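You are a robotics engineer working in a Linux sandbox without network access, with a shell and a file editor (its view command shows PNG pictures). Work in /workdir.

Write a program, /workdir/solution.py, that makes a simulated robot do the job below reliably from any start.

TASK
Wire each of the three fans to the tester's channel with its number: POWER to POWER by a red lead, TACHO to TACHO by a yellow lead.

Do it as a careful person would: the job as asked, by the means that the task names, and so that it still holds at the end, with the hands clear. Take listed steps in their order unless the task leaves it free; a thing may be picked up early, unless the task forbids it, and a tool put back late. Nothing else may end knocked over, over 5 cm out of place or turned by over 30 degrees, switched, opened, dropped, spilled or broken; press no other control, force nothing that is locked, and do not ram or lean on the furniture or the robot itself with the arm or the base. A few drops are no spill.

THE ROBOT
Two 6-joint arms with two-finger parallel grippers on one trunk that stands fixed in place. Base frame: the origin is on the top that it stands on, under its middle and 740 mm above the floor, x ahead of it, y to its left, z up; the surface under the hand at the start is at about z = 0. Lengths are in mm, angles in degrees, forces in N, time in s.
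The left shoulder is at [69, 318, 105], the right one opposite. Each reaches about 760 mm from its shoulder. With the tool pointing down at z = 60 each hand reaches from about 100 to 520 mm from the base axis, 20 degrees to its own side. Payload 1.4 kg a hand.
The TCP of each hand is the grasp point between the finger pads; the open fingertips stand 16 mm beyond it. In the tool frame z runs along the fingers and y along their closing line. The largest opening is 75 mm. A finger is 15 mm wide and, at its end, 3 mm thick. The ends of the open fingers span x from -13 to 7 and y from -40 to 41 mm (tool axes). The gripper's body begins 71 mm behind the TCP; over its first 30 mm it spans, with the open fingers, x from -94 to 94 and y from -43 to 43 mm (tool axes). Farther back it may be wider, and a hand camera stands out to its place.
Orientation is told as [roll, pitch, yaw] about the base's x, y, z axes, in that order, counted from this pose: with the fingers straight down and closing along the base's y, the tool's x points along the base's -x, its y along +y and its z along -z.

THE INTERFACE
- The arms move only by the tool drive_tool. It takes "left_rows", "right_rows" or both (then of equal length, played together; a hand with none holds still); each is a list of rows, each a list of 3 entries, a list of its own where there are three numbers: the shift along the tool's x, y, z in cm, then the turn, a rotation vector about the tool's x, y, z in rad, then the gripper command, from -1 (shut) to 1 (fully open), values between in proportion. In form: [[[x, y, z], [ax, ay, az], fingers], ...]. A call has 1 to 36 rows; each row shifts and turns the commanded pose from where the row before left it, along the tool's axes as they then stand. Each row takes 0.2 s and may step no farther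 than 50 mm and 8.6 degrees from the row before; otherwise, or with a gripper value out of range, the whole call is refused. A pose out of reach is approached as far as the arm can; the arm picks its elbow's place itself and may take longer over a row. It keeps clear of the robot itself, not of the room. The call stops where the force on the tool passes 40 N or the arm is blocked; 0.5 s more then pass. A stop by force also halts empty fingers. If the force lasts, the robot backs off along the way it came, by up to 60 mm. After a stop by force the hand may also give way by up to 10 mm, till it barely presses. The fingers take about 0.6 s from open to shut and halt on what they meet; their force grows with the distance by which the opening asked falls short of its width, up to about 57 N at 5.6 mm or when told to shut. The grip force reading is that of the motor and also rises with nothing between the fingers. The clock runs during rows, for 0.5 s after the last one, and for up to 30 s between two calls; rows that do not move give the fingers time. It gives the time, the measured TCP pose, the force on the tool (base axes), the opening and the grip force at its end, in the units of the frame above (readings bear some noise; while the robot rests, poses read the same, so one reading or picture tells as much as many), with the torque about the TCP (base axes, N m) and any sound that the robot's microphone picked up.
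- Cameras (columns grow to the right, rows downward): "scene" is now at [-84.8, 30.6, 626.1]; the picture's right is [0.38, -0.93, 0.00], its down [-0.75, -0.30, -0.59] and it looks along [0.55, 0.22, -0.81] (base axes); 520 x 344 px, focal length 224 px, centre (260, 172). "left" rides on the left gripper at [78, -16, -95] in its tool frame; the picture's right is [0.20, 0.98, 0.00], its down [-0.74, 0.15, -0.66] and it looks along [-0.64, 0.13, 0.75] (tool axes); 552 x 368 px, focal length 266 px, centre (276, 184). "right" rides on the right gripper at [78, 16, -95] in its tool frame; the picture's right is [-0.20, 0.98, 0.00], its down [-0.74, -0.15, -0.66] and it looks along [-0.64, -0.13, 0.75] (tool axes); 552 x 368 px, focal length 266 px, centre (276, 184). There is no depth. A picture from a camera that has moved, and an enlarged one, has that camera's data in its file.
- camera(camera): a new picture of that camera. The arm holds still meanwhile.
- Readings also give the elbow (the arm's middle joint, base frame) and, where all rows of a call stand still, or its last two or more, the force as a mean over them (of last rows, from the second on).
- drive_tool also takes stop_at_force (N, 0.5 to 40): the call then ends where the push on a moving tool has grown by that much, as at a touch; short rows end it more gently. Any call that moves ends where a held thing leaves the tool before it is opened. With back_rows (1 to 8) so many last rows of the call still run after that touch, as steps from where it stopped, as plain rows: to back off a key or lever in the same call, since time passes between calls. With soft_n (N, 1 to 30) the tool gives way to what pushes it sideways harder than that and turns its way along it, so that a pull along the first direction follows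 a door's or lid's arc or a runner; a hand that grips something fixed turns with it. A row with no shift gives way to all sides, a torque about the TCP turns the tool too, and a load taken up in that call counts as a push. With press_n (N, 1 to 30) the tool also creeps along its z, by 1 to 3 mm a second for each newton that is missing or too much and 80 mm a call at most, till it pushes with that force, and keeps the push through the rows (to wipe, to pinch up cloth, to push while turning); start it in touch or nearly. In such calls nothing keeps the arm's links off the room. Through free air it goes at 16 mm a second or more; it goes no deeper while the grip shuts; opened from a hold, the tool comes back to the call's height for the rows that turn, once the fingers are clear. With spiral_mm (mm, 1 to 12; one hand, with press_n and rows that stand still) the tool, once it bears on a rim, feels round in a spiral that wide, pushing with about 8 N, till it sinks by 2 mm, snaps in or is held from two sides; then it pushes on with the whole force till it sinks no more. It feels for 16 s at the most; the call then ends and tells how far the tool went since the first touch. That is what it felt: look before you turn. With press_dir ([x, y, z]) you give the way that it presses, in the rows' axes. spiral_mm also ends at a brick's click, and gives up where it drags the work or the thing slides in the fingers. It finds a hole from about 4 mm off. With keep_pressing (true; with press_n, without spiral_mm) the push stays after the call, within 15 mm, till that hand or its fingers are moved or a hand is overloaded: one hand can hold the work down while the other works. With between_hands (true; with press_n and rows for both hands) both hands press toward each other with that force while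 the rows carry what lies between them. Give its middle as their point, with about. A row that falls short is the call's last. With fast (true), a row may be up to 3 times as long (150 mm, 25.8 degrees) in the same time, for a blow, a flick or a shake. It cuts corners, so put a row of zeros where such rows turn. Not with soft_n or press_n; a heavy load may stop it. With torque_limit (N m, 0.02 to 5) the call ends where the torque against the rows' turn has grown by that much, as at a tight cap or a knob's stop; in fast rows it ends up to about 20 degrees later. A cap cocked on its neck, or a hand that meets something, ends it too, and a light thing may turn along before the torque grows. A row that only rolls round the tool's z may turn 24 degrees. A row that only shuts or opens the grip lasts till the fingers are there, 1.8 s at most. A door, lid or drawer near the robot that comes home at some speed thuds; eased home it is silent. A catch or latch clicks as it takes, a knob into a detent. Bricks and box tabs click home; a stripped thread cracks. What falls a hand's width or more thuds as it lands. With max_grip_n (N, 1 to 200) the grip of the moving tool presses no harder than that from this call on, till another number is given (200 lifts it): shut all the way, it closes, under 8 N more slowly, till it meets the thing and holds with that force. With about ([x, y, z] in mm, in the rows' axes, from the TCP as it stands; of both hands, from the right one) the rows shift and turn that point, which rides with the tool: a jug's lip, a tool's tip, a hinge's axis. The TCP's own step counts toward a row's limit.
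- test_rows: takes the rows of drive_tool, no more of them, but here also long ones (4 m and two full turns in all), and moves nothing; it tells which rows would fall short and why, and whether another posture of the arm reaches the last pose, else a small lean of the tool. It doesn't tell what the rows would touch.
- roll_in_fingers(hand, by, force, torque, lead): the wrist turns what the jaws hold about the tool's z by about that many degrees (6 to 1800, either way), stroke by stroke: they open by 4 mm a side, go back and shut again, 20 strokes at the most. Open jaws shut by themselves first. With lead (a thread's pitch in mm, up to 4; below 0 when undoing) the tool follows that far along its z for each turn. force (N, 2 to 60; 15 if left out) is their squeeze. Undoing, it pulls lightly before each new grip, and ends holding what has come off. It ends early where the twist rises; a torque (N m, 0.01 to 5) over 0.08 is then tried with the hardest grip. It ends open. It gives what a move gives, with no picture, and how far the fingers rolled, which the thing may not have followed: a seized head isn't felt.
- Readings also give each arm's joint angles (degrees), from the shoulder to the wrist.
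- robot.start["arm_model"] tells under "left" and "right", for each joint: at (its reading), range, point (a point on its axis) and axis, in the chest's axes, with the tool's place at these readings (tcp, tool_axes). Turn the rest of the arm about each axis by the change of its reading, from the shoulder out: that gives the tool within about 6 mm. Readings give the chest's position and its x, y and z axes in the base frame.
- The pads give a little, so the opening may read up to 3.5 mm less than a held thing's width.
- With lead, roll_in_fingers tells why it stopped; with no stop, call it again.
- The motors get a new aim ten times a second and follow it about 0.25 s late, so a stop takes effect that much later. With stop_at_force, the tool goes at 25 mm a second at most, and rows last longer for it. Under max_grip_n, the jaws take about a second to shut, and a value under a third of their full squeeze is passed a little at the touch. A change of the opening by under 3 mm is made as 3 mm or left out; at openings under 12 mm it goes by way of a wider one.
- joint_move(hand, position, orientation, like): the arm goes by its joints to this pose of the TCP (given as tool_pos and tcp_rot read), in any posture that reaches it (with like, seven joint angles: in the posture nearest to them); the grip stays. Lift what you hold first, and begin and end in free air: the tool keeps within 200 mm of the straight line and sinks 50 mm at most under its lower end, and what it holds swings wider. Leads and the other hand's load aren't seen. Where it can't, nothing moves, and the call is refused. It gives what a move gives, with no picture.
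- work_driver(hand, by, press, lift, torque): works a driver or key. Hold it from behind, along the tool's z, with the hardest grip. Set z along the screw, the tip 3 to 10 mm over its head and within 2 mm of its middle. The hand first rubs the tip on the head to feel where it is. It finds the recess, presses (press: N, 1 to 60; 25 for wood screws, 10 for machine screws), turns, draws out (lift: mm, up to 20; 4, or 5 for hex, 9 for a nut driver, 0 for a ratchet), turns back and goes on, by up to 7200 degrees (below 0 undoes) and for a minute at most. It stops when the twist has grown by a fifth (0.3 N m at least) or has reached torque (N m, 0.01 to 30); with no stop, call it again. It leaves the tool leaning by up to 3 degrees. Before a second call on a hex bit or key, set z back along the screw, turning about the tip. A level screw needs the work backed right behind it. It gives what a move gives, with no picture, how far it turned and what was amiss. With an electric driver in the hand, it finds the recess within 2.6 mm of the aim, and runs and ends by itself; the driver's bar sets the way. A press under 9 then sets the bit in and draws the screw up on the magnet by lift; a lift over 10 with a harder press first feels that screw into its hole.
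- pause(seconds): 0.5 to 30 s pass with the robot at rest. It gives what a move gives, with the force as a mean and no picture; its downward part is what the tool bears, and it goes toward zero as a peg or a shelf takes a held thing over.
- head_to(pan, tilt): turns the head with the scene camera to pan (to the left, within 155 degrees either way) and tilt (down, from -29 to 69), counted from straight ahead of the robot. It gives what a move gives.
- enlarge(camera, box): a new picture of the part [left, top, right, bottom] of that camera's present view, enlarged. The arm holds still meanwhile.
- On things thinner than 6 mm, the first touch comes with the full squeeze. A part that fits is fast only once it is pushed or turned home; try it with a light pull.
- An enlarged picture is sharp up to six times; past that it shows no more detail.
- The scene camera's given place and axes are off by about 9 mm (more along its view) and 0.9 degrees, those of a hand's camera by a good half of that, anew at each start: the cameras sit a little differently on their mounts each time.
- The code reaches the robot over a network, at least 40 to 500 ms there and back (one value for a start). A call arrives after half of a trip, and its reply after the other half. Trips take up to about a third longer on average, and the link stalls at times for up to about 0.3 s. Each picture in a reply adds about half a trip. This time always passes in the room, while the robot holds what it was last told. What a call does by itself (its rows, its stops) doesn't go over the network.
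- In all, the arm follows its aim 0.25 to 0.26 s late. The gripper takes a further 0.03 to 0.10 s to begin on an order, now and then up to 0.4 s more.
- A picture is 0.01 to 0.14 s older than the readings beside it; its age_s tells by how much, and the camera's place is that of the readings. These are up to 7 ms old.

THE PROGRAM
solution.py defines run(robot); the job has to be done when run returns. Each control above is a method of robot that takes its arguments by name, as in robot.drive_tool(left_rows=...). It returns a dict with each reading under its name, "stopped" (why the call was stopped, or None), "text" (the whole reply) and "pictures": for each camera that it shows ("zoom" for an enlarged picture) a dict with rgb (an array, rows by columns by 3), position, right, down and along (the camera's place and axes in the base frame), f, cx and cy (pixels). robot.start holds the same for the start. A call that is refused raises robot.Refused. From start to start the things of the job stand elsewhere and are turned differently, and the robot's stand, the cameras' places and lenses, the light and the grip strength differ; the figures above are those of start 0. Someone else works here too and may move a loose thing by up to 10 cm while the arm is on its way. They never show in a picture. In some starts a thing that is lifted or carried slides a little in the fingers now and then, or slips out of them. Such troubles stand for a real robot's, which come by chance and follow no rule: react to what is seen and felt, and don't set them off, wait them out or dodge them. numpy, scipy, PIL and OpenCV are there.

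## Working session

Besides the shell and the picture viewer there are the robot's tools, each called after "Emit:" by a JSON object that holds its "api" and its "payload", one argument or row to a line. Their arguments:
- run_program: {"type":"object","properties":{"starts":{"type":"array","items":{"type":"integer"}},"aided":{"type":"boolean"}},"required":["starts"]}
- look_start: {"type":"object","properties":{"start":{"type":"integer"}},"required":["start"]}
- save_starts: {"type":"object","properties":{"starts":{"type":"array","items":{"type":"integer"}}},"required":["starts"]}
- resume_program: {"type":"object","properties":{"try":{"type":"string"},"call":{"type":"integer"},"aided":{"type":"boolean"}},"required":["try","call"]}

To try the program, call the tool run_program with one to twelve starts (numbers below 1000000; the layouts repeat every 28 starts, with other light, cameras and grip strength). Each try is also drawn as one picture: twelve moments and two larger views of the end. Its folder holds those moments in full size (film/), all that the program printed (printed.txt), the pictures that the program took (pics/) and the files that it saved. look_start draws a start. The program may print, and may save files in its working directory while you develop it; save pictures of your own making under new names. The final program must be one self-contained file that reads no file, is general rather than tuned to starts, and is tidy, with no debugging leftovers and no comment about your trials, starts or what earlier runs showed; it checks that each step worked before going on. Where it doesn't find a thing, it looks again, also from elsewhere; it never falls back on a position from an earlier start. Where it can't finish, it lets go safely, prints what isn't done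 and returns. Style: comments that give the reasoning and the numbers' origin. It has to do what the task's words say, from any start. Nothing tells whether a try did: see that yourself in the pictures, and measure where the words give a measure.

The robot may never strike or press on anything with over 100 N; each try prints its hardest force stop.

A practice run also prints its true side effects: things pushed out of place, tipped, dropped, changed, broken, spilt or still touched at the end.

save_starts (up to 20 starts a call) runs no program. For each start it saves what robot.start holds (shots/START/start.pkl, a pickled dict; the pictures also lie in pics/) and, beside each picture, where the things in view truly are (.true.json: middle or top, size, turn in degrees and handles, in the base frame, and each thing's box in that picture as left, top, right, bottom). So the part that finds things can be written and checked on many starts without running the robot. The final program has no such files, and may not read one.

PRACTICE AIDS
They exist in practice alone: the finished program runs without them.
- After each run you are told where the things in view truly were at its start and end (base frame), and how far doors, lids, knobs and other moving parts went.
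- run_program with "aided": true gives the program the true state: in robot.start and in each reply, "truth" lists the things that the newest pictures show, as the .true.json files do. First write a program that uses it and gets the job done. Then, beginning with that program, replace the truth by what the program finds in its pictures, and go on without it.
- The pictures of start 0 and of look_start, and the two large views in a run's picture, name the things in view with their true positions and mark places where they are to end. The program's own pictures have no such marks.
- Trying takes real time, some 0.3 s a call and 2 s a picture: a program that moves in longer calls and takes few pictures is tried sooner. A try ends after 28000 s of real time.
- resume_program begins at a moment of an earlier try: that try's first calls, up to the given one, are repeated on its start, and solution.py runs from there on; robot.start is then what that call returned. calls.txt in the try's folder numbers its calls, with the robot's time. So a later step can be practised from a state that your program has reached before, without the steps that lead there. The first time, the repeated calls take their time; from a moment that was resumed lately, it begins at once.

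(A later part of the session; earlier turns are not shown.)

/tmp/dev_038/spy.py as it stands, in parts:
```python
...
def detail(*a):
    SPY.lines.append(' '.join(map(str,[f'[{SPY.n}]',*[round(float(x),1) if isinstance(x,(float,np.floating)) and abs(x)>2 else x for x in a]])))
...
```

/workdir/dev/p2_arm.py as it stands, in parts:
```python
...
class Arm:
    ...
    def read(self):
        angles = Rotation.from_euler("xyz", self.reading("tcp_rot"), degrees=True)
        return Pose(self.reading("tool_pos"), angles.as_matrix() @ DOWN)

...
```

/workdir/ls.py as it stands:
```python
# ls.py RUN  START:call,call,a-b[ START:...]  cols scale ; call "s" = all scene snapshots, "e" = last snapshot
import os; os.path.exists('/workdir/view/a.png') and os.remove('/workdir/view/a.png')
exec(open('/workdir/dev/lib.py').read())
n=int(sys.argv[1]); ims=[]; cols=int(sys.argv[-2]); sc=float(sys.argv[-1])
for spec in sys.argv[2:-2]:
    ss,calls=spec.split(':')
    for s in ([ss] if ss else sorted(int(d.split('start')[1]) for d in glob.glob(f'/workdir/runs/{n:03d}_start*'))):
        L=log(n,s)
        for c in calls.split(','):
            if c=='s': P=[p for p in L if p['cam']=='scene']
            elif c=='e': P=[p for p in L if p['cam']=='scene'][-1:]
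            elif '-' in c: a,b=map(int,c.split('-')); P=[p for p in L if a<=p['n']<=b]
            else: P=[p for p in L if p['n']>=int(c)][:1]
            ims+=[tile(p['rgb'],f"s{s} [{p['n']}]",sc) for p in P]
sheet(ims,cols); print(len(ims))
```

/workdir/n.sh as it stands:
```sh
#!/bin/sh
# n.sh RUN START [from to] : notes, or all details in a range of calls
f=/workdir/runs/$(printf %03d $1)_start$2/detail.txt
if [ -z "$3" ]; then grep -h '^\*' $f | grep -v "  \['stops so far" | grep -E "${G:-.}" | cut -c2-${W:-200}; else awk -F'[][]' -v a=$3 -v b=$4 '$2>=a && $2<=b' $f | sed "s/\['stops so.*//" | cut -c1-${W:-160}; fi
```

```bash
cd /workdir; W=170 ./n.sh 38 53 1 26; W=170 ./n.sh 38 53 240 262;  G='' W=200 ./n.sh 38 53 | grep -v "EXC\|push y\|draw out" | sed -n '43,52p'; python3 ls.py 38 53:s,243,244,247,250,253 3 0.66
```

```text
[3] drive l t2.9  F[1.6, -0.2, -1.3] w75.0   
[4] drive r t5.0  F[-0.5, 0.3, -1.0] w75.0   
[5] drive r t8.5 [ -86. -498.  194.] yaw 0 tilt 19 F[0.5, 1.1, 0.7] w75.0   
[6] drive r t11.5 [-109. -568.  192.] yaw -33 tilt 19 F[0.3, 1.5, -0.5] w75.0   
[7] drive l t14.9 [-84. 102. 195.] yaw -0 tilt 19 F[1.0, -1.5, 0.4] w75.0   
[8] drive l t19.7 [-178.  225.  193.] yaw 72 tilt 19 F[0.3, -0.5, -0.9] w75.0   
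[10] drive l t25.9 [ 31.  66. 182.] yaw 116 tilt -42 F[0.7, 0.9, 0.8] w75.0   
[11] orient 467
[12] drive l t34.7 [ 15. 238. 192.] yaw -52 tilt 3 F[2.4, 1.4, 1.5] w75.0   
[13] drive l t38.9 [ 44. 267. 224.] yaw -87 tilt -15 F[-0.7, 0.2, -0.8] w75.0   
[14] orient 508
[15] drive l t43.0 [ 52. 171. 209.] yaw -124 tilt -42 F[1.6, 0.7, 0.5] w75.0   
[16] orient 167
[17] drive l t51.9 [ 54. 200. 113.] yaw 43 tilt -6 F[4.4, 2.5, 1.7] w75.0   
[18] drive l t57.1 [105. 269. 138.] yaw 99 tilt -36 F[0.0, -0.2, -0.1] w75.0   
[19] orient 107
[20] drive l t62.0 [-61. 259. 164.] yaw 109 tilt -47 F[0.5, 0.6, 0.8] w75.0   
[21] orient 204
[22] drive l t71.8 [ 79. 399. 208.] yaw -15 tilt 19 F[6.2, 6.4, 5.2] w75.0   
[23] drive l t73.4 [ 79. 399. 207.] yaw -15 tilt 19 F[-0.6, 0.1, -0.7] w75.0   
[24] orient 0
*[24] survey 5 [r(362,161,7)@-83q100, r(-99,143,7)@-74q100, r(-53,156,6)@-74q100, y(97,273,8)@-105q100, y(144,260,8)@-105q100, r(378,135,7)@-87q98, y(151,249,10)@-107q100
[25] drive l t81.8 [-104.  160.   60.] yaw 106 tilt -28 F[1.0, 1.8, 1.2] w40.0   
[26] relocate r(-102,143,6)@-74q100
*[26] grasp r(-102,143,6)@-74q100 yaw 106 tilt/lean [-28.   0.] cost 15
[241] joint l t528.1 [-64. -26. 143.] yaw -1 tilt 23 F[0.2, 3.5, -4.6] w25.8 {'hand': 'left', 'position': [215.40796461930515, 171.8900575165427, 143.43193236775755], 'or
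[242] drive l t536.2 [142. 293.  89.] yaw 72 tilt -4 F[-5.8, -2.8, -2.0] w40.0   
[243] drive l t538.2 [107. 270.  60.] yaw 73 tilt -11 F[-0.3, 0.2, -0.8] w40.0   
[244] relocate y(106,262,7)@-107q0
*[244] TROUBLE the yellow plug isn't where it was seen
*[244] EXC 
[246] drive l t541.1 [107. 270.  86.] yaw 73 tilt -11 F[0.6, -0.5, -0.7] w40.0   
[247] drive l t542.1 [107. 270.  86.] yaw 73 tilt -11 F[1.1, 1.1, -1.6] w29.9   
[248] drive l t550.4 [ 45. 189. 205.] yaw -91 tilt -32 F[4.6, 0.6, 2.8] w74.6   
[249] drive l t553.5 [ 44. 179. 212.] yaw -106 tilt -37 F[1.1, 0.5, -0.6] w74.6   
[250] orient 228
[251] drive l t558.4 [ -3. 250. 204.] yaw -69 tilt 3 F[-0.1, -0.1, -0.6] w74.6   
[252] orient 285
[253] drive l t569.0 [-53. 168. 153.] yaw 88 tilt -2 F[1.8, 3.1, 3.2] w74.6   
[254] drive l t575.2 [-46. 205. 136.] yaw 176 tilt -53 F[3.2, -1.9, -0.3] w74.6   
[255] orient 311
[256] drive l t582.0 [158. 306. 184.] yaw 93 tilt -36 F[-1.2, -2.1, -0.4] w74.6   
[257] orient 74
[258] drive l t587.3 [ 48. 185. 199.] yaw 96 tilt -3 F[0.3, 0.4, 0.8] w74.6   
[259] orient 82
[260] drive l t592.7 [-82. 106. 221.] yaw 69 tilt 23 F[0.3, 0.3, 0.6] w74.6   
[261] orient 140
*[261] survey 6 [r(281,-46,12)@115q79, r(362,160,7)@-85q100]
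*[261] TROUBLE can't find a loose end of the yellow lead
*[261] EXC 
[540] insert ('fan', 3, 'red') yaw 0 tip [ 0.5  0.1 -1.1] 0.3 0 -> [  0.7   0.1 -10. ] True
[548] survey 1 [r(22,-264,11)@-149/s2r15q98, y(251,-230,8)@76q100, y(-11,-220,8)@101q100, y(37,-216,8)@101q100, y(205,-220,7)@75q92]
[550] grasp r(21,-265,10)@-149/s2r19q91 yaw 30 tilt/lean [-8. -1.] cost 58
[587] insert ('tester', 3, 'red') yaw 0 tip [ 0.3 -0.2 -1.1] 0.4 0 -> [ 0.4 -0.2 -9.9] True
[594] grasp y(-14,-222,10)@100q100 yaw -80 tilt/lean [ 0. -1.] cost 32
[636] insert ('fan', 1, 'yellow') yaw 0 tip [ 0.1 -0.4 -1.6] 0.1 0 -> [  0.4   0.  -11.4] False
[638] rocked False
[656] insert ('fan', 1, 'yellow') yaw 10 tip [-0.2  0.1 -1.4] 0.2 0 -> [  0.2   0.1 -13.6] True
[665] survey 2 [y(7,317,8)@103q100]
[667] grasp y(7,321,8)@103q100 yaw -77 tilt/lean [-10.  -1.] cost 31
22
```

View /workdir/view/a.png

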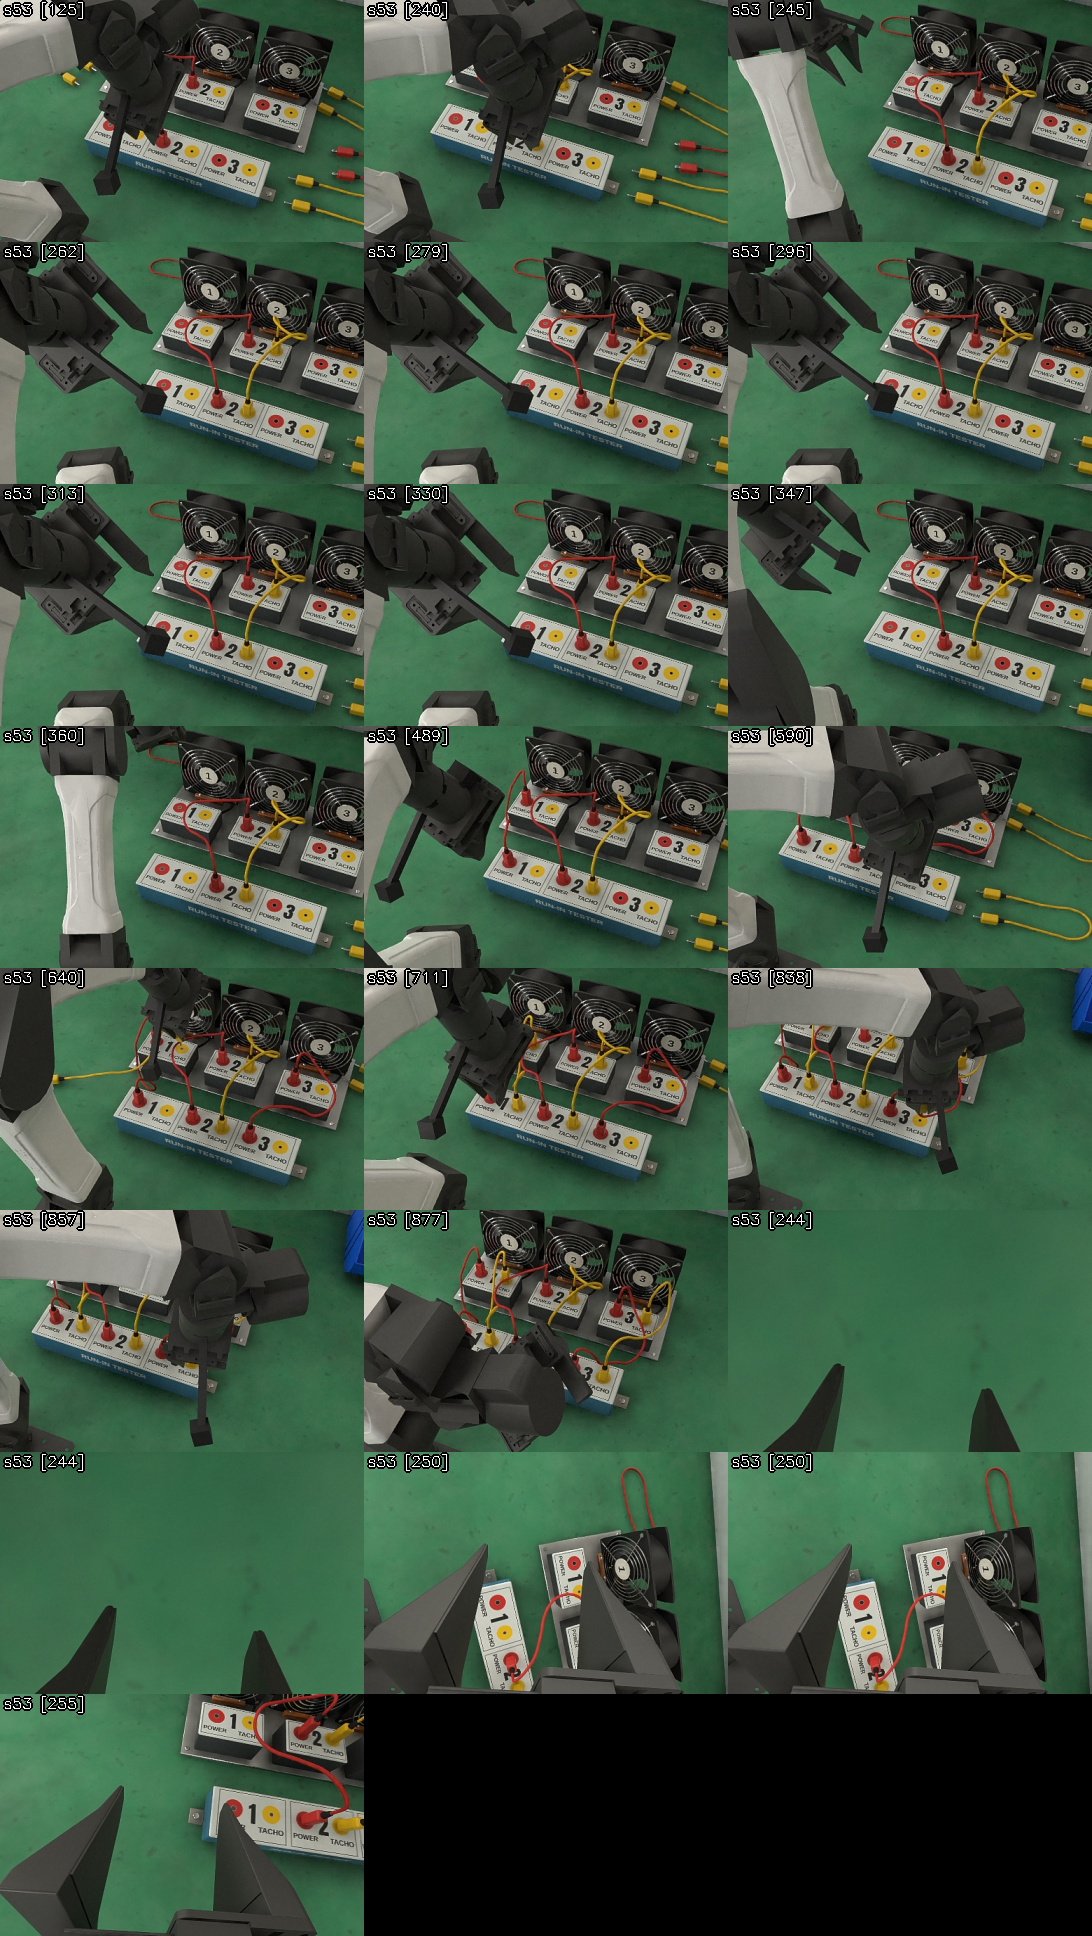

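```bash
cd /workdir; G='' W=185 ./n.sh 38 46 | grep -v "EXC\|push y\|draw out\|can't find" | sed 's/ tilt.lean//; s/insert //; s/ 0 -> / -> /' | cut -c1-170
```

```text
[21] survey 4 [r(308,256,8)@-79q100, r(274,249,9)@-82q100, r(-82,149,8)@-109q100, r(-126,165,8)@-109q100, r(261,247,8)@-79q100, y(52,255,8)@-124q100, y(91,229,8)@-124q100
[23] grasp r(261,247,12)@-79q100 yaw 108 [-29. -10.] cost 41
[66] ('fan', 2, 'red') yaw 0 tip [ 0.5  0.1 -1.4] 0.2 -> [  0.8   0.1 -10.1] True
[78] survey 2 [r(-127,165,8)@-109q100, y(91,229,9)@-124q100, r(-83,149,7)@-109q100, r(23,243,6)@133q96]
[80] grasp r(21,241,11)@135/s-0r-39q92 yaw -48 [-10. -19.] cost 71
[88] TROUBLE missed the red plug
[98] survey 2 [r(22,237,8)@139q100, r(-82,149,7)@-110q100, r(-127,165,7)@-109q100, y(52,255,11)@-121q100, y(91,229,9)@-125q100]
[103] grasp r(24,238,9)@141/s-1r27q89 yaw -24 [-5. 26.] cost 30
[152] ('tester', 2, 'red') yaw 0 tip [ 1.3  0.2 -2.5] 0.1 -> [  1.4   0.3 -11.2] True
[159] grasp r(-131,164,8)@-109q100 yaw 71 [-28.   0.] cost 15
[205] ('fan', 3, 'red') yaw 0 tip [ 0.1  0.2 -0.3] 0.2 -> [ 0.5  0.2 -9.7] True
[214] survey 2 [r(-32,-273,7)@-135q100, y(253,-254,9)@81q100, y(300,-262,9)@80q100, y(16,-272,10)@52q100, r(130,-242,7)@105q100, r(83,-254,8)@105q100, y(-22,-243,9)@52q10
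[217] grasp r(-32,-273,7)@-135q100 yaw 45 [-20.  -0.] cost 19
[225] TROUBLE missed the red plug
[233] survey 2 [r(-23,-273,6)@-139q97, y(-17,-242,8)@52q100, y(16,-271,9)@52q100, r(130,-243,6)@105q100, r(83,-255,8)@104q100, y(301,-262,10)@79q100, y(254,-253,10)@79q10
[235] grasp r(-26,-273,9)@-139q100 yaw 40 [-27.  -1.] cost 20
[291] ('tester', 3, 'red') yaw 0 tip [-0.3 -0.1 -1.5] 0.1 -> [-0.2 -0.  -9.4] True
[298] grasp y(48,254,8)@-122q100 yaw 58 [-10.  -1.] cost 22
[340] ('fan', 1, 'yellow') yaw 0 tip [ 0.1 -0.1 -2.4] 0.1 -> [  1.8   0.2 -15.3] True
[349] survey 1 [y(64,256,8)@135q100]
[351] grasp y(64,258,8)@134q100 yaw -46 [-0. -0.] cost 35
[391] ('tester', 1, 'yellow') yaw 0 tip [-0.1  0.5 -2. ] 0.3 -> [  0.5   0.2 -14.1] True
[398] TROUBLE the red plug isn't where it was seen
[415] survey 6 [r(199,-101,10)@-121q74]
[434] survey 6 [y(253,-254,7)@-98q91]
[453] survey 6 []
[472] survey 6 [y(253,-254,7)@-99q83]
[491] survey 6 []
[510] survey 6 [y(253,-256,7)@84q89]
[521] survey 2 [r(83,-254,7)@104q100, r(130,-242,7)@105q100, y(254,-254,9)@79q100, y(301,-263,9)@79q100, y(15,-271,10)@49q100, y(-15,-247,9)@48q100]
[524] grasp y(-20,-249,12)@48q99 yaw -133 [-10.  -1.] cost 24
[565] ('fan', 2, 'yellow') yaw 0 tip [ 0.6  0.2 -2.6] 0.4 -> [  0.8   0.2 -14.3] True
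[577] survey 2 [y(253,-253,9)@80q100, y(300,-262,9)@79q100, r(130,-242,7)@105q100, r(83,-255,8)@105q100, y(42,-216,11)@-159q100]
[579] grasp y(43,-215,13)@-158q98 yaw 22 [ 2. -1.] cost 39
[616] drive l t1327.9 [ -2. -36.  90.] yaw 1 tilt 20 F[-0.4, -0.7, 1.1] w13.1  stopped in row 1 (left hand): the force on the tool passed its limit at 40 N (the readings 
[616] TROUBLE the arm was stopped
[620] lay y(20,-215,7)@15q0 pitch 17 cost 54
[629] TROUBLE the yellow plug isn't where it was seen
[642] drive l t1388.0 [135. -25. 108.] yaw 0 tilt 19 F[0.1, 0.5, -1.8] w13.1   ['heard=pop']
[642] unplugged ('fan', 2, 'yellow') 13.1
[661] ('fan', 2, 'yellow') yaw 0 tip [-0.1 -0.1 -2.4] 0.5 -> [ -0.   -0.2 -13.5] True
[670] survey 2 [y(300,-261,8)@79q100, y(37,-200,10)@-68q86, y(252,-253,9)@80q100, r(130,-242,7)@105q100, r(83,-255,7)@105q100]
[672] grasp y(36,-200,13)@-70/s-0r-29q77 yaw -80 [17. 29.] cost 86
[680] TROUBLE missed the yellow plug
[690] survey 2 [y(300,-262,9)@79q100, r(83,-255,8)@105q100, r(129,-242,8)@106q100, y(59,-194,6)@-52q89, y(252,-253,10)@80q100]
[693] grasp y(60,-193,12)@-52/s0r16q77 yaw -35 [ 16. -16.] cost 113
[702] lay y(20,-215,7)@15q0 pitch -70 cost 52
[716] drive l t1554.7 [135. -26. 107.] yaw -0 tilt 19 F[0.2, 0.2, -2.0] w13.1   ['heard=pop']
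[716] unplugged ('fan', 2, 'yellow') 13.1
[735] ('fan', 2, 'yellow') yaw 0 tip [ 0.1  0.4 -0.9] 0.4 -> [ -0.3  -0.  -13.3] True
[743] survey 2 [y(252,-253,10)@79q100, y(300,-262,10)@79q100, r(130,-242,7)@105q100, r(83,-255,8)@105q100, y(28,-203,10)@-78q100]
[745] grasp y(27,-202,10)@-77q99 yaw -65 [20. -0.] cost 97
[754] lay y(20,-215,7)@15q0 pitch -69 cost 53
[762] TROUBLE the yellow plug isn't where it was seen
[775] drive l t1692.6 [135. -25. 110.] yaw 0 tilt 19 F[0.8, -0.5, -1.0] w13.1   ['heard=pop']
[775] unplugged ('fan', 2, 'yellow') 13.1
[794] ('fan', 2, 'yellow') yaw 0 tip [-0.   0.1 -1.2] 0.6 -> [ -0.3  -0.1 -13.2] True
[801] survey 2 [y(252,-253,9)@80q100, y(300,-262,8)@80q100, r(130,-242,7)@105q100, r(83,-255,7)@105q100, y(37,-197,8)@-58q100]
[803] grasp y(34,-197,10)@-59q93 yaw -59 [10. -0.] cost 91
[812] lay y(20,-215,7)@15q0 pitch -78 cost 52
[820] TROUBLE the yellow plug isn't where it was seen
[833] drive l t1827.6 [136. -26. 109.] yaw -0 tilt 19 F[-0.9, 0.5, -1.4] w13.1   ['heard=pop']
[833] unplugged ('fan', 2, 'yellow') 13.1
[856] ('fan', 2, 'yellow') yaw 0 tip [-0.8  0.2 -1. ] 0.3 -> [ -0.3   0.1 -13.2] True
[863] survey 2 [y(300,-262,8)@80q100, y(252,-253,9)@80q100, r(83,-255,7)@105q100, r(129,-242,8)@105q100, y(38,-195,8)@-53q100]
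[865] grasp y(36,-195,10)@-54q94 yaw -54 [10. -0.] cost 93
[874] lay y(20,-215,7)@15q0 pitch -79 cost 52
[876] lay y(50,-215,7)@30q0 pitch -79 cost 61
[878] lay y(80,-215,7)@30q0 pitch -79 cost 91
[885] grasp r(83,-261,12)@101q100 yaw -79 [11. -1.] cost 54
[932] ('fan', 1, 'red') yaw -10 tip [0.1 0.2 0.2] 0.4 -> [  0.3   0.1 -10. ] True
[943] survey 2 [r(81,317,9)@152q88]
[945] grasp r(79,316,9)@148/s-0r-26q92 yaw -17 [  6. -15.] cost 67
[953] TROUBLE missed the red plug
[961] survey 1 [r(83,312,8)@154q98]
[965] grasp r(85,314,9)@155/s-1r42q91 yaw -25 [-1. 42.] cost 51
[973] TROUBLE missed the red plug
[985] drive l t2142.3 [135. 162. 112.] yaw -10 tilt 20 F[-0.1, 0.5, -1.7] w13.1   ['heard=pop']
[985] unplugged ('fan', 1, 'red') 13.1
[1006] ('fan', 1, 'red') yaw 0 tip [ 1.2 -0.2 -2.5] 1.1 -> [  1.1  -0.1 -10.7] True
[1012] survey 1 [r(24,346,7)@109q99]
[1014] grasp r(24,348,6)@109q100 yaw -71 [-28.  -0.] cost 15
[1054] ('tester', 1, 'red') yaw -20 tip [ 0.2  0.1 -1.2] 0.3 -> [ 0.2  0.2 -9.8] True
[1057] tow right [64, 6]
[1076] cord [ 242. -311.    2.] yaw -85 [-20.   0.] 3.0
[1092] survey 1 [y(12,-276,9)@-98q100, y(-5,-251,10)@-157q100, y(67,-220,8)@-34q87]
[1094] grasp y(-6,-249,11)@-155q88 yaw 24 [-7. -3.] cost 25
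[1140] ('fan', 3, 'yellow') yaw 10 tip [-0.  -0.4 -0.5] 0.3 -> [  0.8   0.4 -14.8] True
[1147] survey 1 [y(67,-220,8)@-34q100, y(-6,-252,10)@-132q79]
[1149] grasp y(67,-223,9)@-34q85 yaw -39 [27.  9.] cost 83
[1158] lay y(-10,-275,7)@-150q0 pitch -62 cost 4
[1161] lay y(20,-305,7)@-135q0 pitch -62 cost 7
[1163] lay y(50,-305,7)@-135q0 pitch -62 cost 28
[1173] grasp y(30,-287,14)@-131/s16r-34q86 yaw 44 [  8. -32.] cost 27
[1212] ('tester', 3, 'yellow') yaw 20 tip [ 0.  -0.2 -2. ] 0.3 -> [ -0.1  -0.2 -13.7] True
[1219] TROUBLE the yellow plug isn't where it was seen
[1230] survey 1 [y(61,-274,8)@-105q100]
[1232] grasp y(58,-277,9)@-106q100 yaw 62 [-10.  -1.] cost 58
[1252] drive l t2724.4 [ 58. -45.  39.] yaw -2 tilt 11 F[-5.1, -3.2, 0.8] w13.8  stopped in row 10 (left hand): the force on the tool passed its limit at 42 N (the readin
[1252] TROUBLE the arm was stopped
[1256] lay y(50,-215,7)@30q0 pitch 87 cost 44
[1273] drive l t2776.8 [134. -26. 108.] yaw -0 tilt 19 F[0.2, -0.8, -1.7] w13.1   ['heard=pop']
[1273] unplugged ('fan', 2, 'yellow') 13.1
```

```bash
cd /workdir; for r in "79 88" "216 225" "944 953" "606 617" "1244 1252"; do W=135 ./n.sh 38 46 $r | grep -v "EXC\|orient"; echo; done; python3 ls.py 38 46:80,82,103,105,217,219,945,947,965,610-616,1253 4 0.55
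```

```text
[79] drive l t179.2 [ 27. 236.  62.] yaw -47 tilt -10 F[-0.8, -0.1, -0.1] w39.8   
[80] relocate r(21,241,11)@135/s-0r-39q92
*[80] grasp r(21,241,11)@135/s-0r-39q92 yaw -48 tilt/lean [-10. -19.] cost 71
[81] drive l t182.0 [ 32. 241.  41.] yaw -48 tilt -10 F[-1.4, -0.6, -0.2] w39.8   
[82] relocate r(20,240,12)@135/s-1r-41q92
[83] drive l t184.1 [ 24. 237.  38.] yaw -48 tilt -10 F[1.2, 0.7, 0.1] w29.7   
[84] drive l t185.4 [ 23. 237.  38.] yaw -49 tilt -10 F[7.7, 2.8, 0.0] w29.7   
[85] drive l t187.5 [ 23. 237.  26.] yaw -49 tilt -10 F[-0.6, 0.0, 5.0] w29.4   
[85] descended [ 1.2  0.1 -6.5  0.   0.3  0. ]
[86] drive l t189.4 [ 23. 237.  23.] yaw -49 tilt -10 F[1.2, 0.1, 3.2] w18.9 {'max_grip_n': 20}  
[87] drive l t191.2 [ 23. 237.  29.] yaw -49 tilt -10 F[0.1, 0.3, -0.8] w18.9   
[88] drive l t192.3 [ 24. 236.  30.] yaw -49 tilt -10 F[-0.7, -0.1, -0.8] w29.9   
*[88] TROUBLE missed the red plug

[216] drive l t463.7 [ -26. -267.   64.] yaw 45 tilt -10 F[0.4, -1.2, 0.8] w39.8   
[217] relocate r(-32,-273,7)@-135q100
*[217] grasp r(-32,-273,7)@-135q100 yaw 45 tilt/lean [-20.  -0.] cost 19
[218] drive l t466.5 [ -25. -265.   38.] yaw 45 tilt -20 F[-0.8, 0.5, 0.6] w39.8   
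[219] relocate r(-33,-273,6)@-135q98
[220] drive l t468.4 [ -27. -269.   34.] yaw 44 tilt -20 F[-0.6, 0.4, 1.4] w29.9   
[221] drive l t469.8 [ -29. -268.   31.] yaw 44 tilt -20 F[0.4, 0.5, 1.1] w29.9   
[222] drive l t471.7 [ -31. -273.   25.] yaw 44 tilt -22 F[-0.2, 0.4, 5.1] w29.9   
[222] descended [  2.9   4.1 -11.3   1.3  -0.9   0.3]
[223] drive l t477.4 [ -31. -274.   22.] yaw 44 tilt -22 F[-0.5, 1.4, 3.9] w15.4 {'max_grip_n': 20}  
[224] drive l t479.1 [ -31. -271.   24.] yaw 45 tilt -21 F[-2.8, 1.5, -1.0] w15.4   
[225] drive l t480.2 [ -30. -270.   24.] yaw 45 tilt -21 F[-0.1, 0.0, 0.2] w30.4   
*[225] TROUBLE missed the red plug

[944] drive l t2066.6 [ 88. 312.  67.] yaw -16 tilt -9 F[-0.2, 0.6, 0.5] w40.0   
[945] relocate r(79,316,9)@148/s-0r-26q92
*[945] grasp r(79,316,9)@148/s-0r-26q92 yaw -17 tilt/lean [  6. -15.] cost 67
[946] drive l t2069.6 [ 82. 320.  37.] yaw -17 tilt 6 F[-0.1, -0.5, 0.2] w40.0   
[947] relocate r(78,317,10)@149/s-1r-25q92
[948] drive l t2071.6 [ 80. 319.  37.] yaw -17 tilt 6 F[0.7, 1.0, -0.6] w29.9   
[949] drive l t2072.9 [ 78. 316.  36.] yaw -17 tilt 6 F[1.7, 1.3, 0.9] w29.9   
[950] drive l t2074.8 [ 80. 317.  23.] yaw -17 tilt 7 F[-0.1, 0.4, 0.5] w29.9   
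[950] descended [-0.4 -0.  -3.1 -0.5  0.6  0.1]
[951] drive l t2076.3 [ 80. 317.  22.] yaw -17 tilt 6 F[0.1, 0.5, 1.4] w18.4 {'max_grip_n': 20}  
[952] drive l t2078.1 [ 80. 317.  30.] yaw -17 tilt 6 F[-0.7, -0.1, -1.0] w18.4   
[953] drive l t2079.2 [ 80. 317.  31.] yaw -17 tilt 6 F[0.1, -0.8, -0.7] w29.4   
*[953] TROUBLE missed the red plug

[607] drive l t1318.7 [ -6. -37. 110.] yaw 1 tilt 19 F[3.5, -6.7, 0.2] w13.1   
[608] hold [-5.7  0.2 32.9] 17 0.94
[610] drive l t1321.8 [ -6. -35. 101.] yaw 0 tilt 20 F[2.1, -6.3, 4.1] w12.9   
[612] drive l t1324.4 [ -5. -34.  96.] yaw 1 tilt 19 F[1.8, -6.2, 7.5] w12.9   
[614] drive l t1326.7 [ -6. -34.  93.] yaw 1 tilt 19 F[3.0, -7.1, 10.6] w12.9   
*[616] drive l t1327.9 [ -2. -36.  90.] yaw 1 tilt 20 F[-0.4, -0.7, 1.1] w13.1  stopped in row 1 (left hand): the force on the tool pas
*[616] TROUBLE the arm was stopped

[1245] drive l t2703.4 [ 54. -27.  85.] yaw 2 tilt 37 F[-5.6, -11.3, 1.8] w13.1   
[1246] drive l t2706.3 [ 61. -29.  61.] yaw 3 tilt 40 F[-9.1, -17.5, 6.8] w13.1   
[1247] drive l t2707.2 [ 62. -30.  60.] yaw 3 tilt 40 F[-4.5, -20.2, 6.1] w13.3 {'max_grip_n': 2}  
[1248] drive l t2711.3 [ 56. -23.  57.] yaw 3 tilt 41 F[-8.6, -21.7, 8.3] w13.3   
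[1249] drive l t2715.4 [ 49. -15.  56.] yaw 3 tilt 39 F[-6.5, -24.7, 8.7] w13.3   
[1250] drive l t2718.7 [ 48. -11.  57.] yaw 3 tilt 39 F[-4.3, -28.0, 8.6] w13.3   
[1251] drive l t2721.8 [51. -9. 45.] yaw -3 tilt 24 F[-3.4, -30.5, 13.4] w13.3   
*[1252] drive l t2724.4 [ 58. -45.  39.] yaw -2 tilt 11 F[-5.1, -3.2, 0.8] w13.8  stopped in row 10 (left hand): the force on the tool 
*[1252] TROUBLE the arm was stopped

13
```

View /workdir/view/a.png

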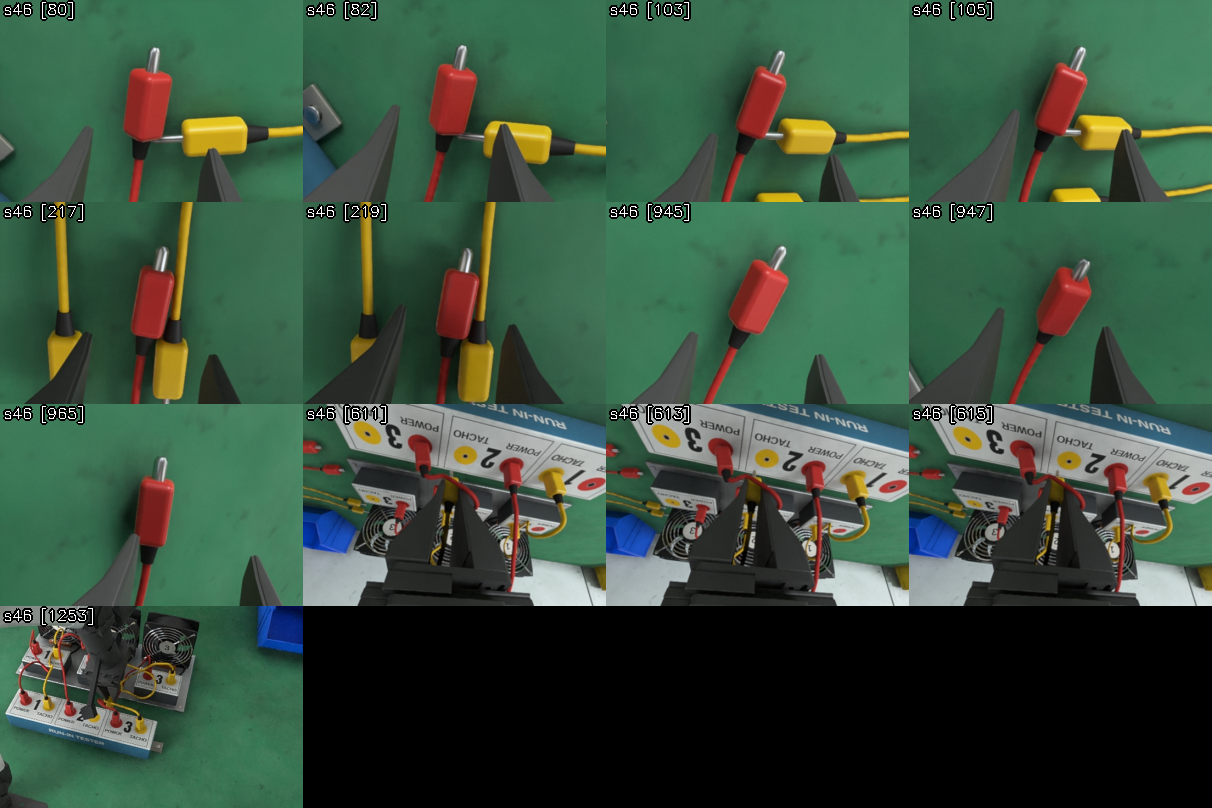

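```bash
cd /workdir; cat > /tmp/st.py <<'EOF'
import glob,re,collections,numpy as np
B=collections.defaultdict(lambda:[0,0,[]])
for d in sorted(glob.glob('runs/03[0-8]_start*')):
    try: L=open(d+'/detail.txt').read().split('\n')
    except: continue
    for i,l in enumerate(L):
        m=re.search(r'grasp \w\(.*?\)@(-?\d+)(?:/s(-?\d+)r(-?\d+))?q(\d+) yaw (-?\d+) tilt/lean \[\s*(\S+)\s+(\S+?)\s*\] cost (\d+)',l)
        if not m: continue
        h,s,r,q,yaw,tilt,lean=int(m[1]),int(m[2] or 0),int(m[3] or 0),int(m[4]),int(m[5]),float(m[6]),float(m[7])
        w=None;desc=None
        for j,x in enumerate(L[i+1:i+14]):
            if 'descended' in x: desc=float(re.findall(r'-?\d+\.\d*',x.split('descended')[1])[2])
            if "'max_grip_n': 20" in x: w=float(re.search(r' w(\S+)',L[i+2+j])[1]); break
        if w is None: continue
        sk=abs((yaw-h+90)%180-90); sign=1 if abs((yaw-h)%360-180)<90 else -1
        le=abs((lean-sign*r+45)%90-45)
        k=(('rolled' if abs(r)>10 or abs(s)>10 else 'flat'),int(min(sk,29)//8*8),int(min(le+3,29)//10*10))
        B[k][0]+=1
        if not 11<w<14.8: B[k][1]+=1; B[k][2].append((w,desc))
for k in sorted(B): print(k,B[k])
EOF
python3 /tmp/st.py
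```

```text
('flat', 0, 0) [279, 7, [(0.0, -17.7), (23.4, -1.9), (15.3, -6.2), (15.4, -1.2), (19.1, -2.3), (23.8, -5.8), (15.4, -11.3)]]
('flat', 0, 10) [48, 0, []]
('flat', 0, 20) [13, 1, [(0.0, -19.0)]]
('flat', 8, 0) [40, 1, [(0.3, -13.0)]]
('flat', 8, 10) [10, 0, []]
('flat', 8, 20) [3, 0, []]
('flat', 16, 0) [2, 0, []]
('flat', 16, 10) [4, 1, [(0.0, -17.8)]]
('flat', 16, 20) [2, 0, []]
('flat', 24, 0) [1, 0, []]
('flat', 24, 10) [1, 0, []]
('flat', 24, 20) [1, 0, []]
('rolled', 0, 0) [27, 2, [(16.2, -0.5), (0.0, -14.6)]]
('rolled', 0, 10) [3, 0, []]
('rolled', 0, 20) [2, 1, [(18.9, -6.5)]]
('rolled', 8, 0) [11, 1, [(3.2, -4.8)]]
('rolled', 8, 10) [4, 2, [(0.0, -14.1), (18.4, -3.1)]]
('rolled', 8, 20) [2, 0, []]
('rolled', 16, 0) [3, 0, []]
('rolled', 16, 20) [1, 0, []]
('rolled', 24, 0) [2, 0, []]
('rolled', 24, 20) [2, 2, [(6.5, 0.0), (0.0, -2.1)]]
```

```bash
cd /workdir; G='' W=185 ./n.sh 38 42 | grep -v "EXC\|draw out\|can't find\|stop_at" | sed 's/ tilt.lean//; s/insert //; s/ 0 -> / -> /' | cut -c1-150 | sed -n '20,85p'
```

```text
[177] rocked True
[183] inspect 1 f2r[2.]
[188] survey 2 [r(279,222,9)@-79q100, r(8,200,6)@113q100, r(327,232,7)@-79q100, y(92,277,8)@-63q100, y(47,256,8)@-67q100]
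[191] grasp r(7,199,7)@113q100 yaw -67 [ -0. -10.] cost 42
[216] push y 140.0 p0 90 tilt -10 [ 2.  4. -0.] [ 26. -12.  -6.] -> [-3. -0. 29.] 24
[234] ('tester', 2, 'red') yaw -20 tip [ 0.2 -0.1 -1.4] 0.3 -> [  0.2  -0.2 -10.1] True
[241] grasp y(46,257,10)@-67q100 yaw 114 [-20.   2.] cost 17
[268] push y 140.0 p0 74 tilt -9 [ 2.  2. -0.] [19. -9. -4.] -> [-4. -0. 33.] 17
[280] ('fan', 1, 'yellow') yaw 0 tip [ 0.5 -0.5 -1. ] 0.1 -> [  0.6  -0.1 -14.2] True
[290] survey 1 [r(326,232,7)@-79q100, r(279,223,7)@-79q100, y(53,239,10)@146q100]
[292] grasp y(52,239,8)@146q100 yaw -34 [0. 1.] cost 36
[316] push y 140.0 p0 92 tilt -10 [ 2.  2. -0.] [ 27. -13.  -6.] -> [-5.  0. 29.] 23
[330] ('tester', 1, 'yellow') yaw -10 tip [ 1.1 -0.3 -1.1] 0.1 -> [  0.4  -0.1 -13.9] True
[333] tow left [18, 34]
[342] drive l t767.9 [-42. 114. 209.] yaw 6 tilt 20 F[5.0, 6.6, -6.1] w40.0   ['left hand out of reach, approached as far as the arm can=row 2 (row 2:
[342] TROUBLE the arm was stopped on its way
[351] survey 1 [r(327,232,7)@-78q100, r(280,223,7)@-79q100]
[351] tow left [18, 34]
[363] cord [250. 353.   2.] yaw 86 [-20.   0.] 2.8
[376] survey 1 [r(-14,316,8)@112q77, r(-37,336,7)@117q90]
[378] grasp r(-38,336,10)@118q94 yaw -62 [-28.   0.] cost 15
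[386] TROUBLE missed the red plug
[391] survey 1 [r(-35,335,7)@115q100, r(-12,316,7)@119q98]
[391] tow right [6, 4]
[402] cord [ 15. 263.   2.] yaw 119 [-20.   0.] 2.8
[411] survey 1 [r(82,242,8)@-18q100]
[414] grasp r(80,242,10)@-18q97 yaw 161 [-27.  -1.] cost 15
[441] push y 140.0 p0 60 tilt -4 [3. 3. 0.] [35. -4. -9.] -> [-2.  0. 24.] 48
[451] push y 140.0 p0 48 tilt -4 [ 0. -0.  1.] [ 3.  1. -2.] -> [-3.  0. 24.] 47
[472] ('fan', 1, 'red') yaw -30 tip [0.3 0.7 0.2] 0.1 -> [14.6  3.2  3. ] False
[487] push y 140.0 p0 45 tilt -4 [ 1. -0.  1.] [ 3.  0. -1.] -> [-2.  0. 24.] 48
[497] push y 140.0 p0 48 tilt -4 [0. 0. 0.] [ 5. -1. -1.] -> [-2.  0. 24.] 49
[497] lay r(20,305,7)@120q0 pitch 49 cost 6
[504] TROUBLE the red plug isn't where it was seen
[510] survey 1 [r(22,285,8)@-163q80]
[512] grasp r(20,287,11)@-162/s0r8q80 yaw 20 [-9.  8.] cost 24
[540] push y 140.0 p0 74 tilt -9 [ 3. -1.  0.] [ 35. -15.  -8.] -> [-5. -0. 30.] 39
[550] push y 140.0 p0 39 tilt -4 [ 0. -3.  0.] [-6. 13.  1.] -> [-5.  0. 30.] 39
[567] ('fan', 1, 'red') yaw 10 tip [ 1.2 -0.1 -0. ] 0.2 -> [ 2.1  2.1 -3.8] False
[570] rocked False
[587] push y 140.0 p0 76 tilt -10 [2. 1. 0.] [19. -2. -5.] -> [-5.  0. 28.] 43
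[597] push y 140.0 p0 43 tilt -4 [ 1. -3.  1.] [-7. 15.  0.] -> [-5. -0. 29.] 43
[612] ('fan', 1, 'red') yaw 10 tip [-0.3 -0.2 -1.4] 0.9 -> [ 6.7  0.6 -1.6] False
[630] push y 140.0 p0 59 tilt -4 [-0. -3.  1.] [-1. 19. -1.] -> [-4.  0. 28.] 46
[640] push y 140.0 p0 46 tilt -4 [ 1. -4.  1.] [-5. 19. -0.] -> [-6. -0. 28.] 41
[662] ('fan', 1, 'red') yaw 10 tip [-0.1 -0.6  0.1] 0.3 -> [ 8.   1.2 -2. ] False
[677] push y 140.0 p0 56 tilt -4 [-1.  0.  1.] [ 5. -0. -2.] -> [-2. -0. 27.] 57
[687] push y 140.0 p0 57 tilt -4 [-1. -0.  1.] [ 7. -1. -2.] -> [-3. -0. 27.] 55
[687] lay r(20,305,7)@120q0 pitch 55 cost 6
[689] lay r(-40,275,7)@150q0 pitch 55 cost 12
[694] tow right [8, 4]
[705] cord [ 14. 254.   2.] yaw 150 [-20.   0.] 2.8
[714] survey 1 [r(-8,325,7)@125q97, r(-1,244,7)@-165q100]
[716] grasp r(-8,325,10)@126q100 yaw -54 [-28.   0.] cost 15
[744] push y 140.0 p0 62 tilt -4 [ 2.  4. -0.] [ 28. -10.  -7.] -> [-2. -0. 29.] 23
[758] ('fan', 1, 'red') yaw -20 tip [ 0.2 -0.  -1.1] 0.1 -> [  0.2   0.  -10. ] True
[764] survey 1 [r(51,278,8)@-156q100]
[766] grasp r(50,280,11)@-156q99 yaw 25 [-10.   1.] cost 26
[785] drive r t1762.1 [ 34. 142.  47.] yaw 0 tilt -8 F[2.5, 1.0, 0.0] w0.1  stopped in row 11 (right hand): the held thing left the tool; the commande
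[785] TROUBLE the arm was stopped
[792] survey 1 [r(43,162,9)@-129q100]
[795] grasp r(41,164,13)@-127q91 yaw 52 [-11.  -7.] cost 43
[821] push y 140.0 p0 92 tilt -10 [ 2. -1. -0.] [ 32. -15.  -7.] -> [-3.  0. 24.] 32
[835] ('tester', 1, 'red') yaw 0 tip [-0.1  0.5 -1.1] 0.1 -> [-0.1  0.6 -9.6] True
[845] survey 2 [y(-102,-205,10)@119q100, y(-60,-184,8)@120q100, r(97,-278,7)@63q100, r(65,-270,7)@45q100, y(183,-270,9)@68q100, y(226,-287,9)@72q100]
[847] grasp y(-105,-204,9)@120q100 yaw -60 [-20.   1.] cost 17
```

```bash
cd /workdir; W=330 ./n.sh 38 42 333 345 | cut -c1-250; W=120 ./n.sh 38 42 430 451; python3 ls.py 38 42:343,414,423,427,441,451,474,540,677,786 4 0.55
```

```text
*[333] tow left [18, 34]
[334] joint r t746.5 [-61.  83. 139.] yaw -10 tilt 23 F[2.0, -0.2, 1.8] w25.9 {'hand': 'right', 'position': [217.04183621657944, -216.75738451685714, 145.1781264079195], 'orientation': [1.0305092615286455, -27.03498659136298, -6.9062042150852685], 'l
[335] drive r t749.8 [-112.   75.  189.] yaw 32 tilt 16 F[-0.2, 0.1, 0.2] w25.9   
[336] drive r t753.7 [-210.  122.  191.] yaw 86 tilt 16 F[1.2, 0.3, 0.1] w25.9   
[337] drive l t755.2 [-86. 664. 193.] yaw 26 tilt 19 F[0.1, 0.2, 0.0] w75.0   
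[339] drive l t763.6 [-15. 140. 225.] yaw 7 tilt 19 F[1.2, -1.5, 2.4] w75.0   
[340] drive l t766.3 [-31. 109. 218.] yaw 8 tilt 20 F[7.8, 2.0, 1.0] w75.0   
[341] orient 349
*[342] drive l t767.9 [-42. 114. 209.] yaw 6 tilt 20 F[5.0, 6.6, -6.1] w40.0   ['left hand out of reach, approached as far as the arm can=row 2 (row 2: the arm would meet the other arm; short by 4.0 mm and 0.0 degrees)']
*[342] TROUBLE the arm was stopped on its way
*[342] EXC 
[344] joint l t769.1 [-42. 112. 211.] yaw 6 tilt 20 F[8.4, -5.6, 3.9] w40.0 {'hand': 'left', 'position': [203.2663469681528, -210.74929316896896, 231.4833463708151], 'orientation': [-34.41979022991509, -17.188474629235884, 5.212051054787964], 'like':
[345] drive l t771.2 [-35. 128. 223.] yaw 6 tilt 22 F[0.4, 2.5, -3.6] w40.0   
[430] orient 226
[431] drive r t1034.7 [ 37. 138.  50.] yaw -0 tilt 24 F[0.6, 0.4, 0.3] w13.4   
[432] drive r t1035.7 [ 38. 138.  50.] yaw -0 tilt 25 F[-2.7, 0.3, -1.0] w13.8 {'max_grip_n': 2}  
[433] drive r t1037.6 [ 36. 141.  57.] yaw -0 tilt 22 F[-0.4, -0.1, 0.2] w13.8   
[434] drive r t1039.7 [ 38. 142.  57.] yaw 0 tilt 12 F[0.3, -0.7, -1.1] w13.8   
[435] drive r t1041.6 [ 37. 142.  58.] yaw -0 tilt 12 F[3.5, 0.2, -0.4] w13.8   
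[436] drive r t1043.5 [ 35. 142.  58.] yaw -0 tilt 12 F[4.0, 0.5, -0.8] w13.8   
[437] drive r t1046.0 [ 39. 142.  51.] yaw 1 tilt -1 F[3.2, -1.1, 1.4] w13.8   
[438] drive r t1048.1 [ 29. 140.  53.] yaw 0 tilt -4 F[4.2, -0.4, 1.1] w13.9   
[439] drive r t1049.5 [ 29. 140.  53.] yaw 0 tilt -4 F[5.0, 1.5, 1.5] w13.0 {'max_grip_n': 60}  
[440] drive r t1054.6 [ 48. 139.  97.] yaw 0 tilt 19 F[1.6, 0.8, -0.6] w13.0   
[441] hold [-2.1  0.2 23.7] 48 0.99
*[441] push y 140.0 p0 60 tilt -4 [3. 3. 0.] [35. -4. -9.] -> [-2.  0. 24.] 48
[442] drive r t1056.8 [ 34. 139.  88.] yaw -0 tilt 15 F[1.0, -0.8, 0.2] w13.0   
[443] orient 278
[444] drive r t1059.9 [ 30. 141.  55.] yaw -0 tilt 15 F[0.6, -0.4, 0.8] w13.0   
[445] drive r t1061.0 [ 31. 141.  54.] yaw -0 tilt 15 F[-0.2, -2.7, -3.2] w13.7 {'max_grip_n': 2}  
[446] drive r t1062.5 [ 32. 140.  55.] yaw 0 tilt 11 F[-1.9, -1.1, 0.0] w13.8   
[447] drive r t1064.2 [ 32. 140.  57.] yaw -0 tilt 6 F[-2.0, -0.9, -0.3] w13.8   
[448] drive r t1066.1 [ 32. 141.  56.] yaw -0 tilt -3 F[-0.6, 0.2, 0.6] w13.8   
[449] drive r t1067.5 [ 32. 141.  56.] yaw -0 tilt -3 F[-1.7, -0.3, -0.9] w13.0 {'max_grip_n': 60}  
[450] drive r t1071.4 [ 51. 141. 101.] yaw 0 tilt 19 F[0.4, 0.6, 0.3] w13.0   
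[451] hold [-2.5  0.2 24.1] 47 0.97
*[451] push y 140.0 p0 48 tilt -4 [ 0. -0.  1.] [ 3.  1. -2.] -> [-3.  0. 24.] 47
10
```

View /workdir/view/a.png

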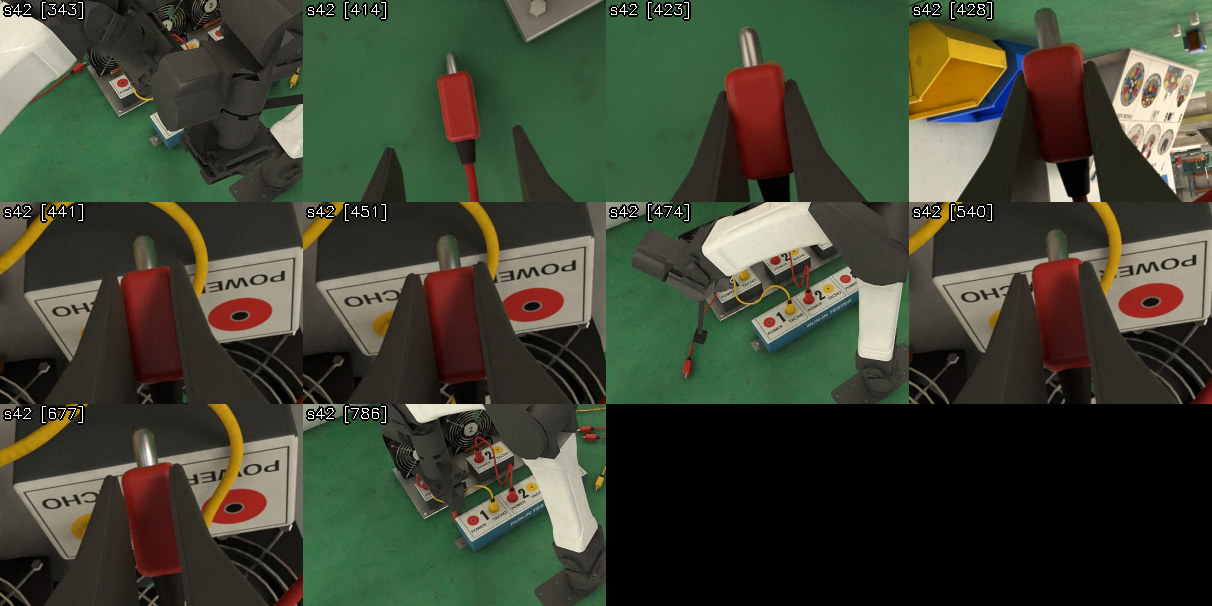

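```bash
cd /workdir/dev; sed -n 1,200p lib.py | head -60
```

```text
import glob,pickle,time,sys
for _f in sorted(glob.glob('/workdir/dev/p[0-9]_*.py')): exec(compile(open(_f).read(),_f,'exec'))
def note(*a,**k): print(*a)
detail=note
class Pic(dict):
    def __missing__(s,k):
        if k!='rgb': raise KeyError(k)
        return cv2.imdecode(s['jpg'],1)[...,::-1].copy()
def log(n,s='*'):
    d=glob.glob(f'/workdir/runs/{n:03d}_start{s}')[0]
    return [Pic(p,dir=d) for p in pickle.load(open(d+'/log.pkl','rb'))]
def pic(n,s,call): return next(p for p in log(n,s) if p['n']>=call)
def view_of(p): return View(p,Pose(*p['pose']))
def tool_of(p,h=None):
    r=p['r']; h=h or p['cam']; return Pose(r[h+'_tool_pos'],Rotation.from_euler('xyz',r[h+'_tcp_rot'],degrees=True).as_matrix()@DOWN)
np.set_printoptions(suppress=True,linewidth=200)
def sheet(ims,cols,path='/workdir/view/a.png'):
    ims=list(ims)
    while len(ims)%cols: ims.append(ims[0]*0)
    cv2.imwrite(path,np.vstack([np.hstack(ims[i:i+cols]) for i in range(0,len(ims),cols)])[...,::-1])
def tile(im,text,sc):
    im=cv2.resize(np.asarray(im,'u1'),(int(552*sc),int(368*sc)),interpolation=cv2.INTER_AREA).copy(); cv2.putText(im,text,(3,14),0,.5,(0,0,0),3); cv2.putText(im,text,(3,14),0,.5,(255,255,255),1); return im
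def draw_plug(im,v,pose,col=(0,255,255)):
    for sh in (BODY_SHAPE,RELIEF_SHAPE):
        cv2.polylines(im,[(cv2.convexHull(v.project(pose(sh)).astype('f4'))*16).astype('i4')],True,col,1,cv2.LINE_AA,4)
def fake_arm(n,s,call,side=None):
    "an Arm as it was at a picture of a run"
    p=next(p for p in log(n,s) if p['n']>=call and 'station' in p)
    rig=Rig.__new__(Rig); rig.reply=p['r']; rig.seated=dict.fromkeys(p['seated'],0); rig.sounds=[]
    a=Arm.__new__(Arm); a.rig=rig; a.side=side or p['cam']; a.errors=p['errors'].copy(); a.errors[6:]=0; rig.station=Pose(*p['station'])
    a.mount=Pose(*p['mount']); a.held=p['held'] and Pose(*p['held']); a.opening=30; a.aim=a.read
    q=next(q for q in log(n,s) if q['cam']==a.side and q['f']<300); a.lens=View(q,a.mount)
    return a
def arm_at(n,s,call,side):
    "an Arm at any picture (also a scene snapshot)"
    L=log(n,s); prev=[p for p in L if p['n']<=call and 'station' in p and p['cam']==side][-1]
    a=fake_arm(n,s,prev['n'],side); p=next(p for p in L if p['n']>=call); a.rig.reply=p['r']; a.aim=a.read
    a.rig.seated=dict.fromkeys([q for q in L if q['n']<=call and 'seated' in q][-1]['seated'],0); a.opening=max(p['r'][side+'_width'],0)
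    return a
```

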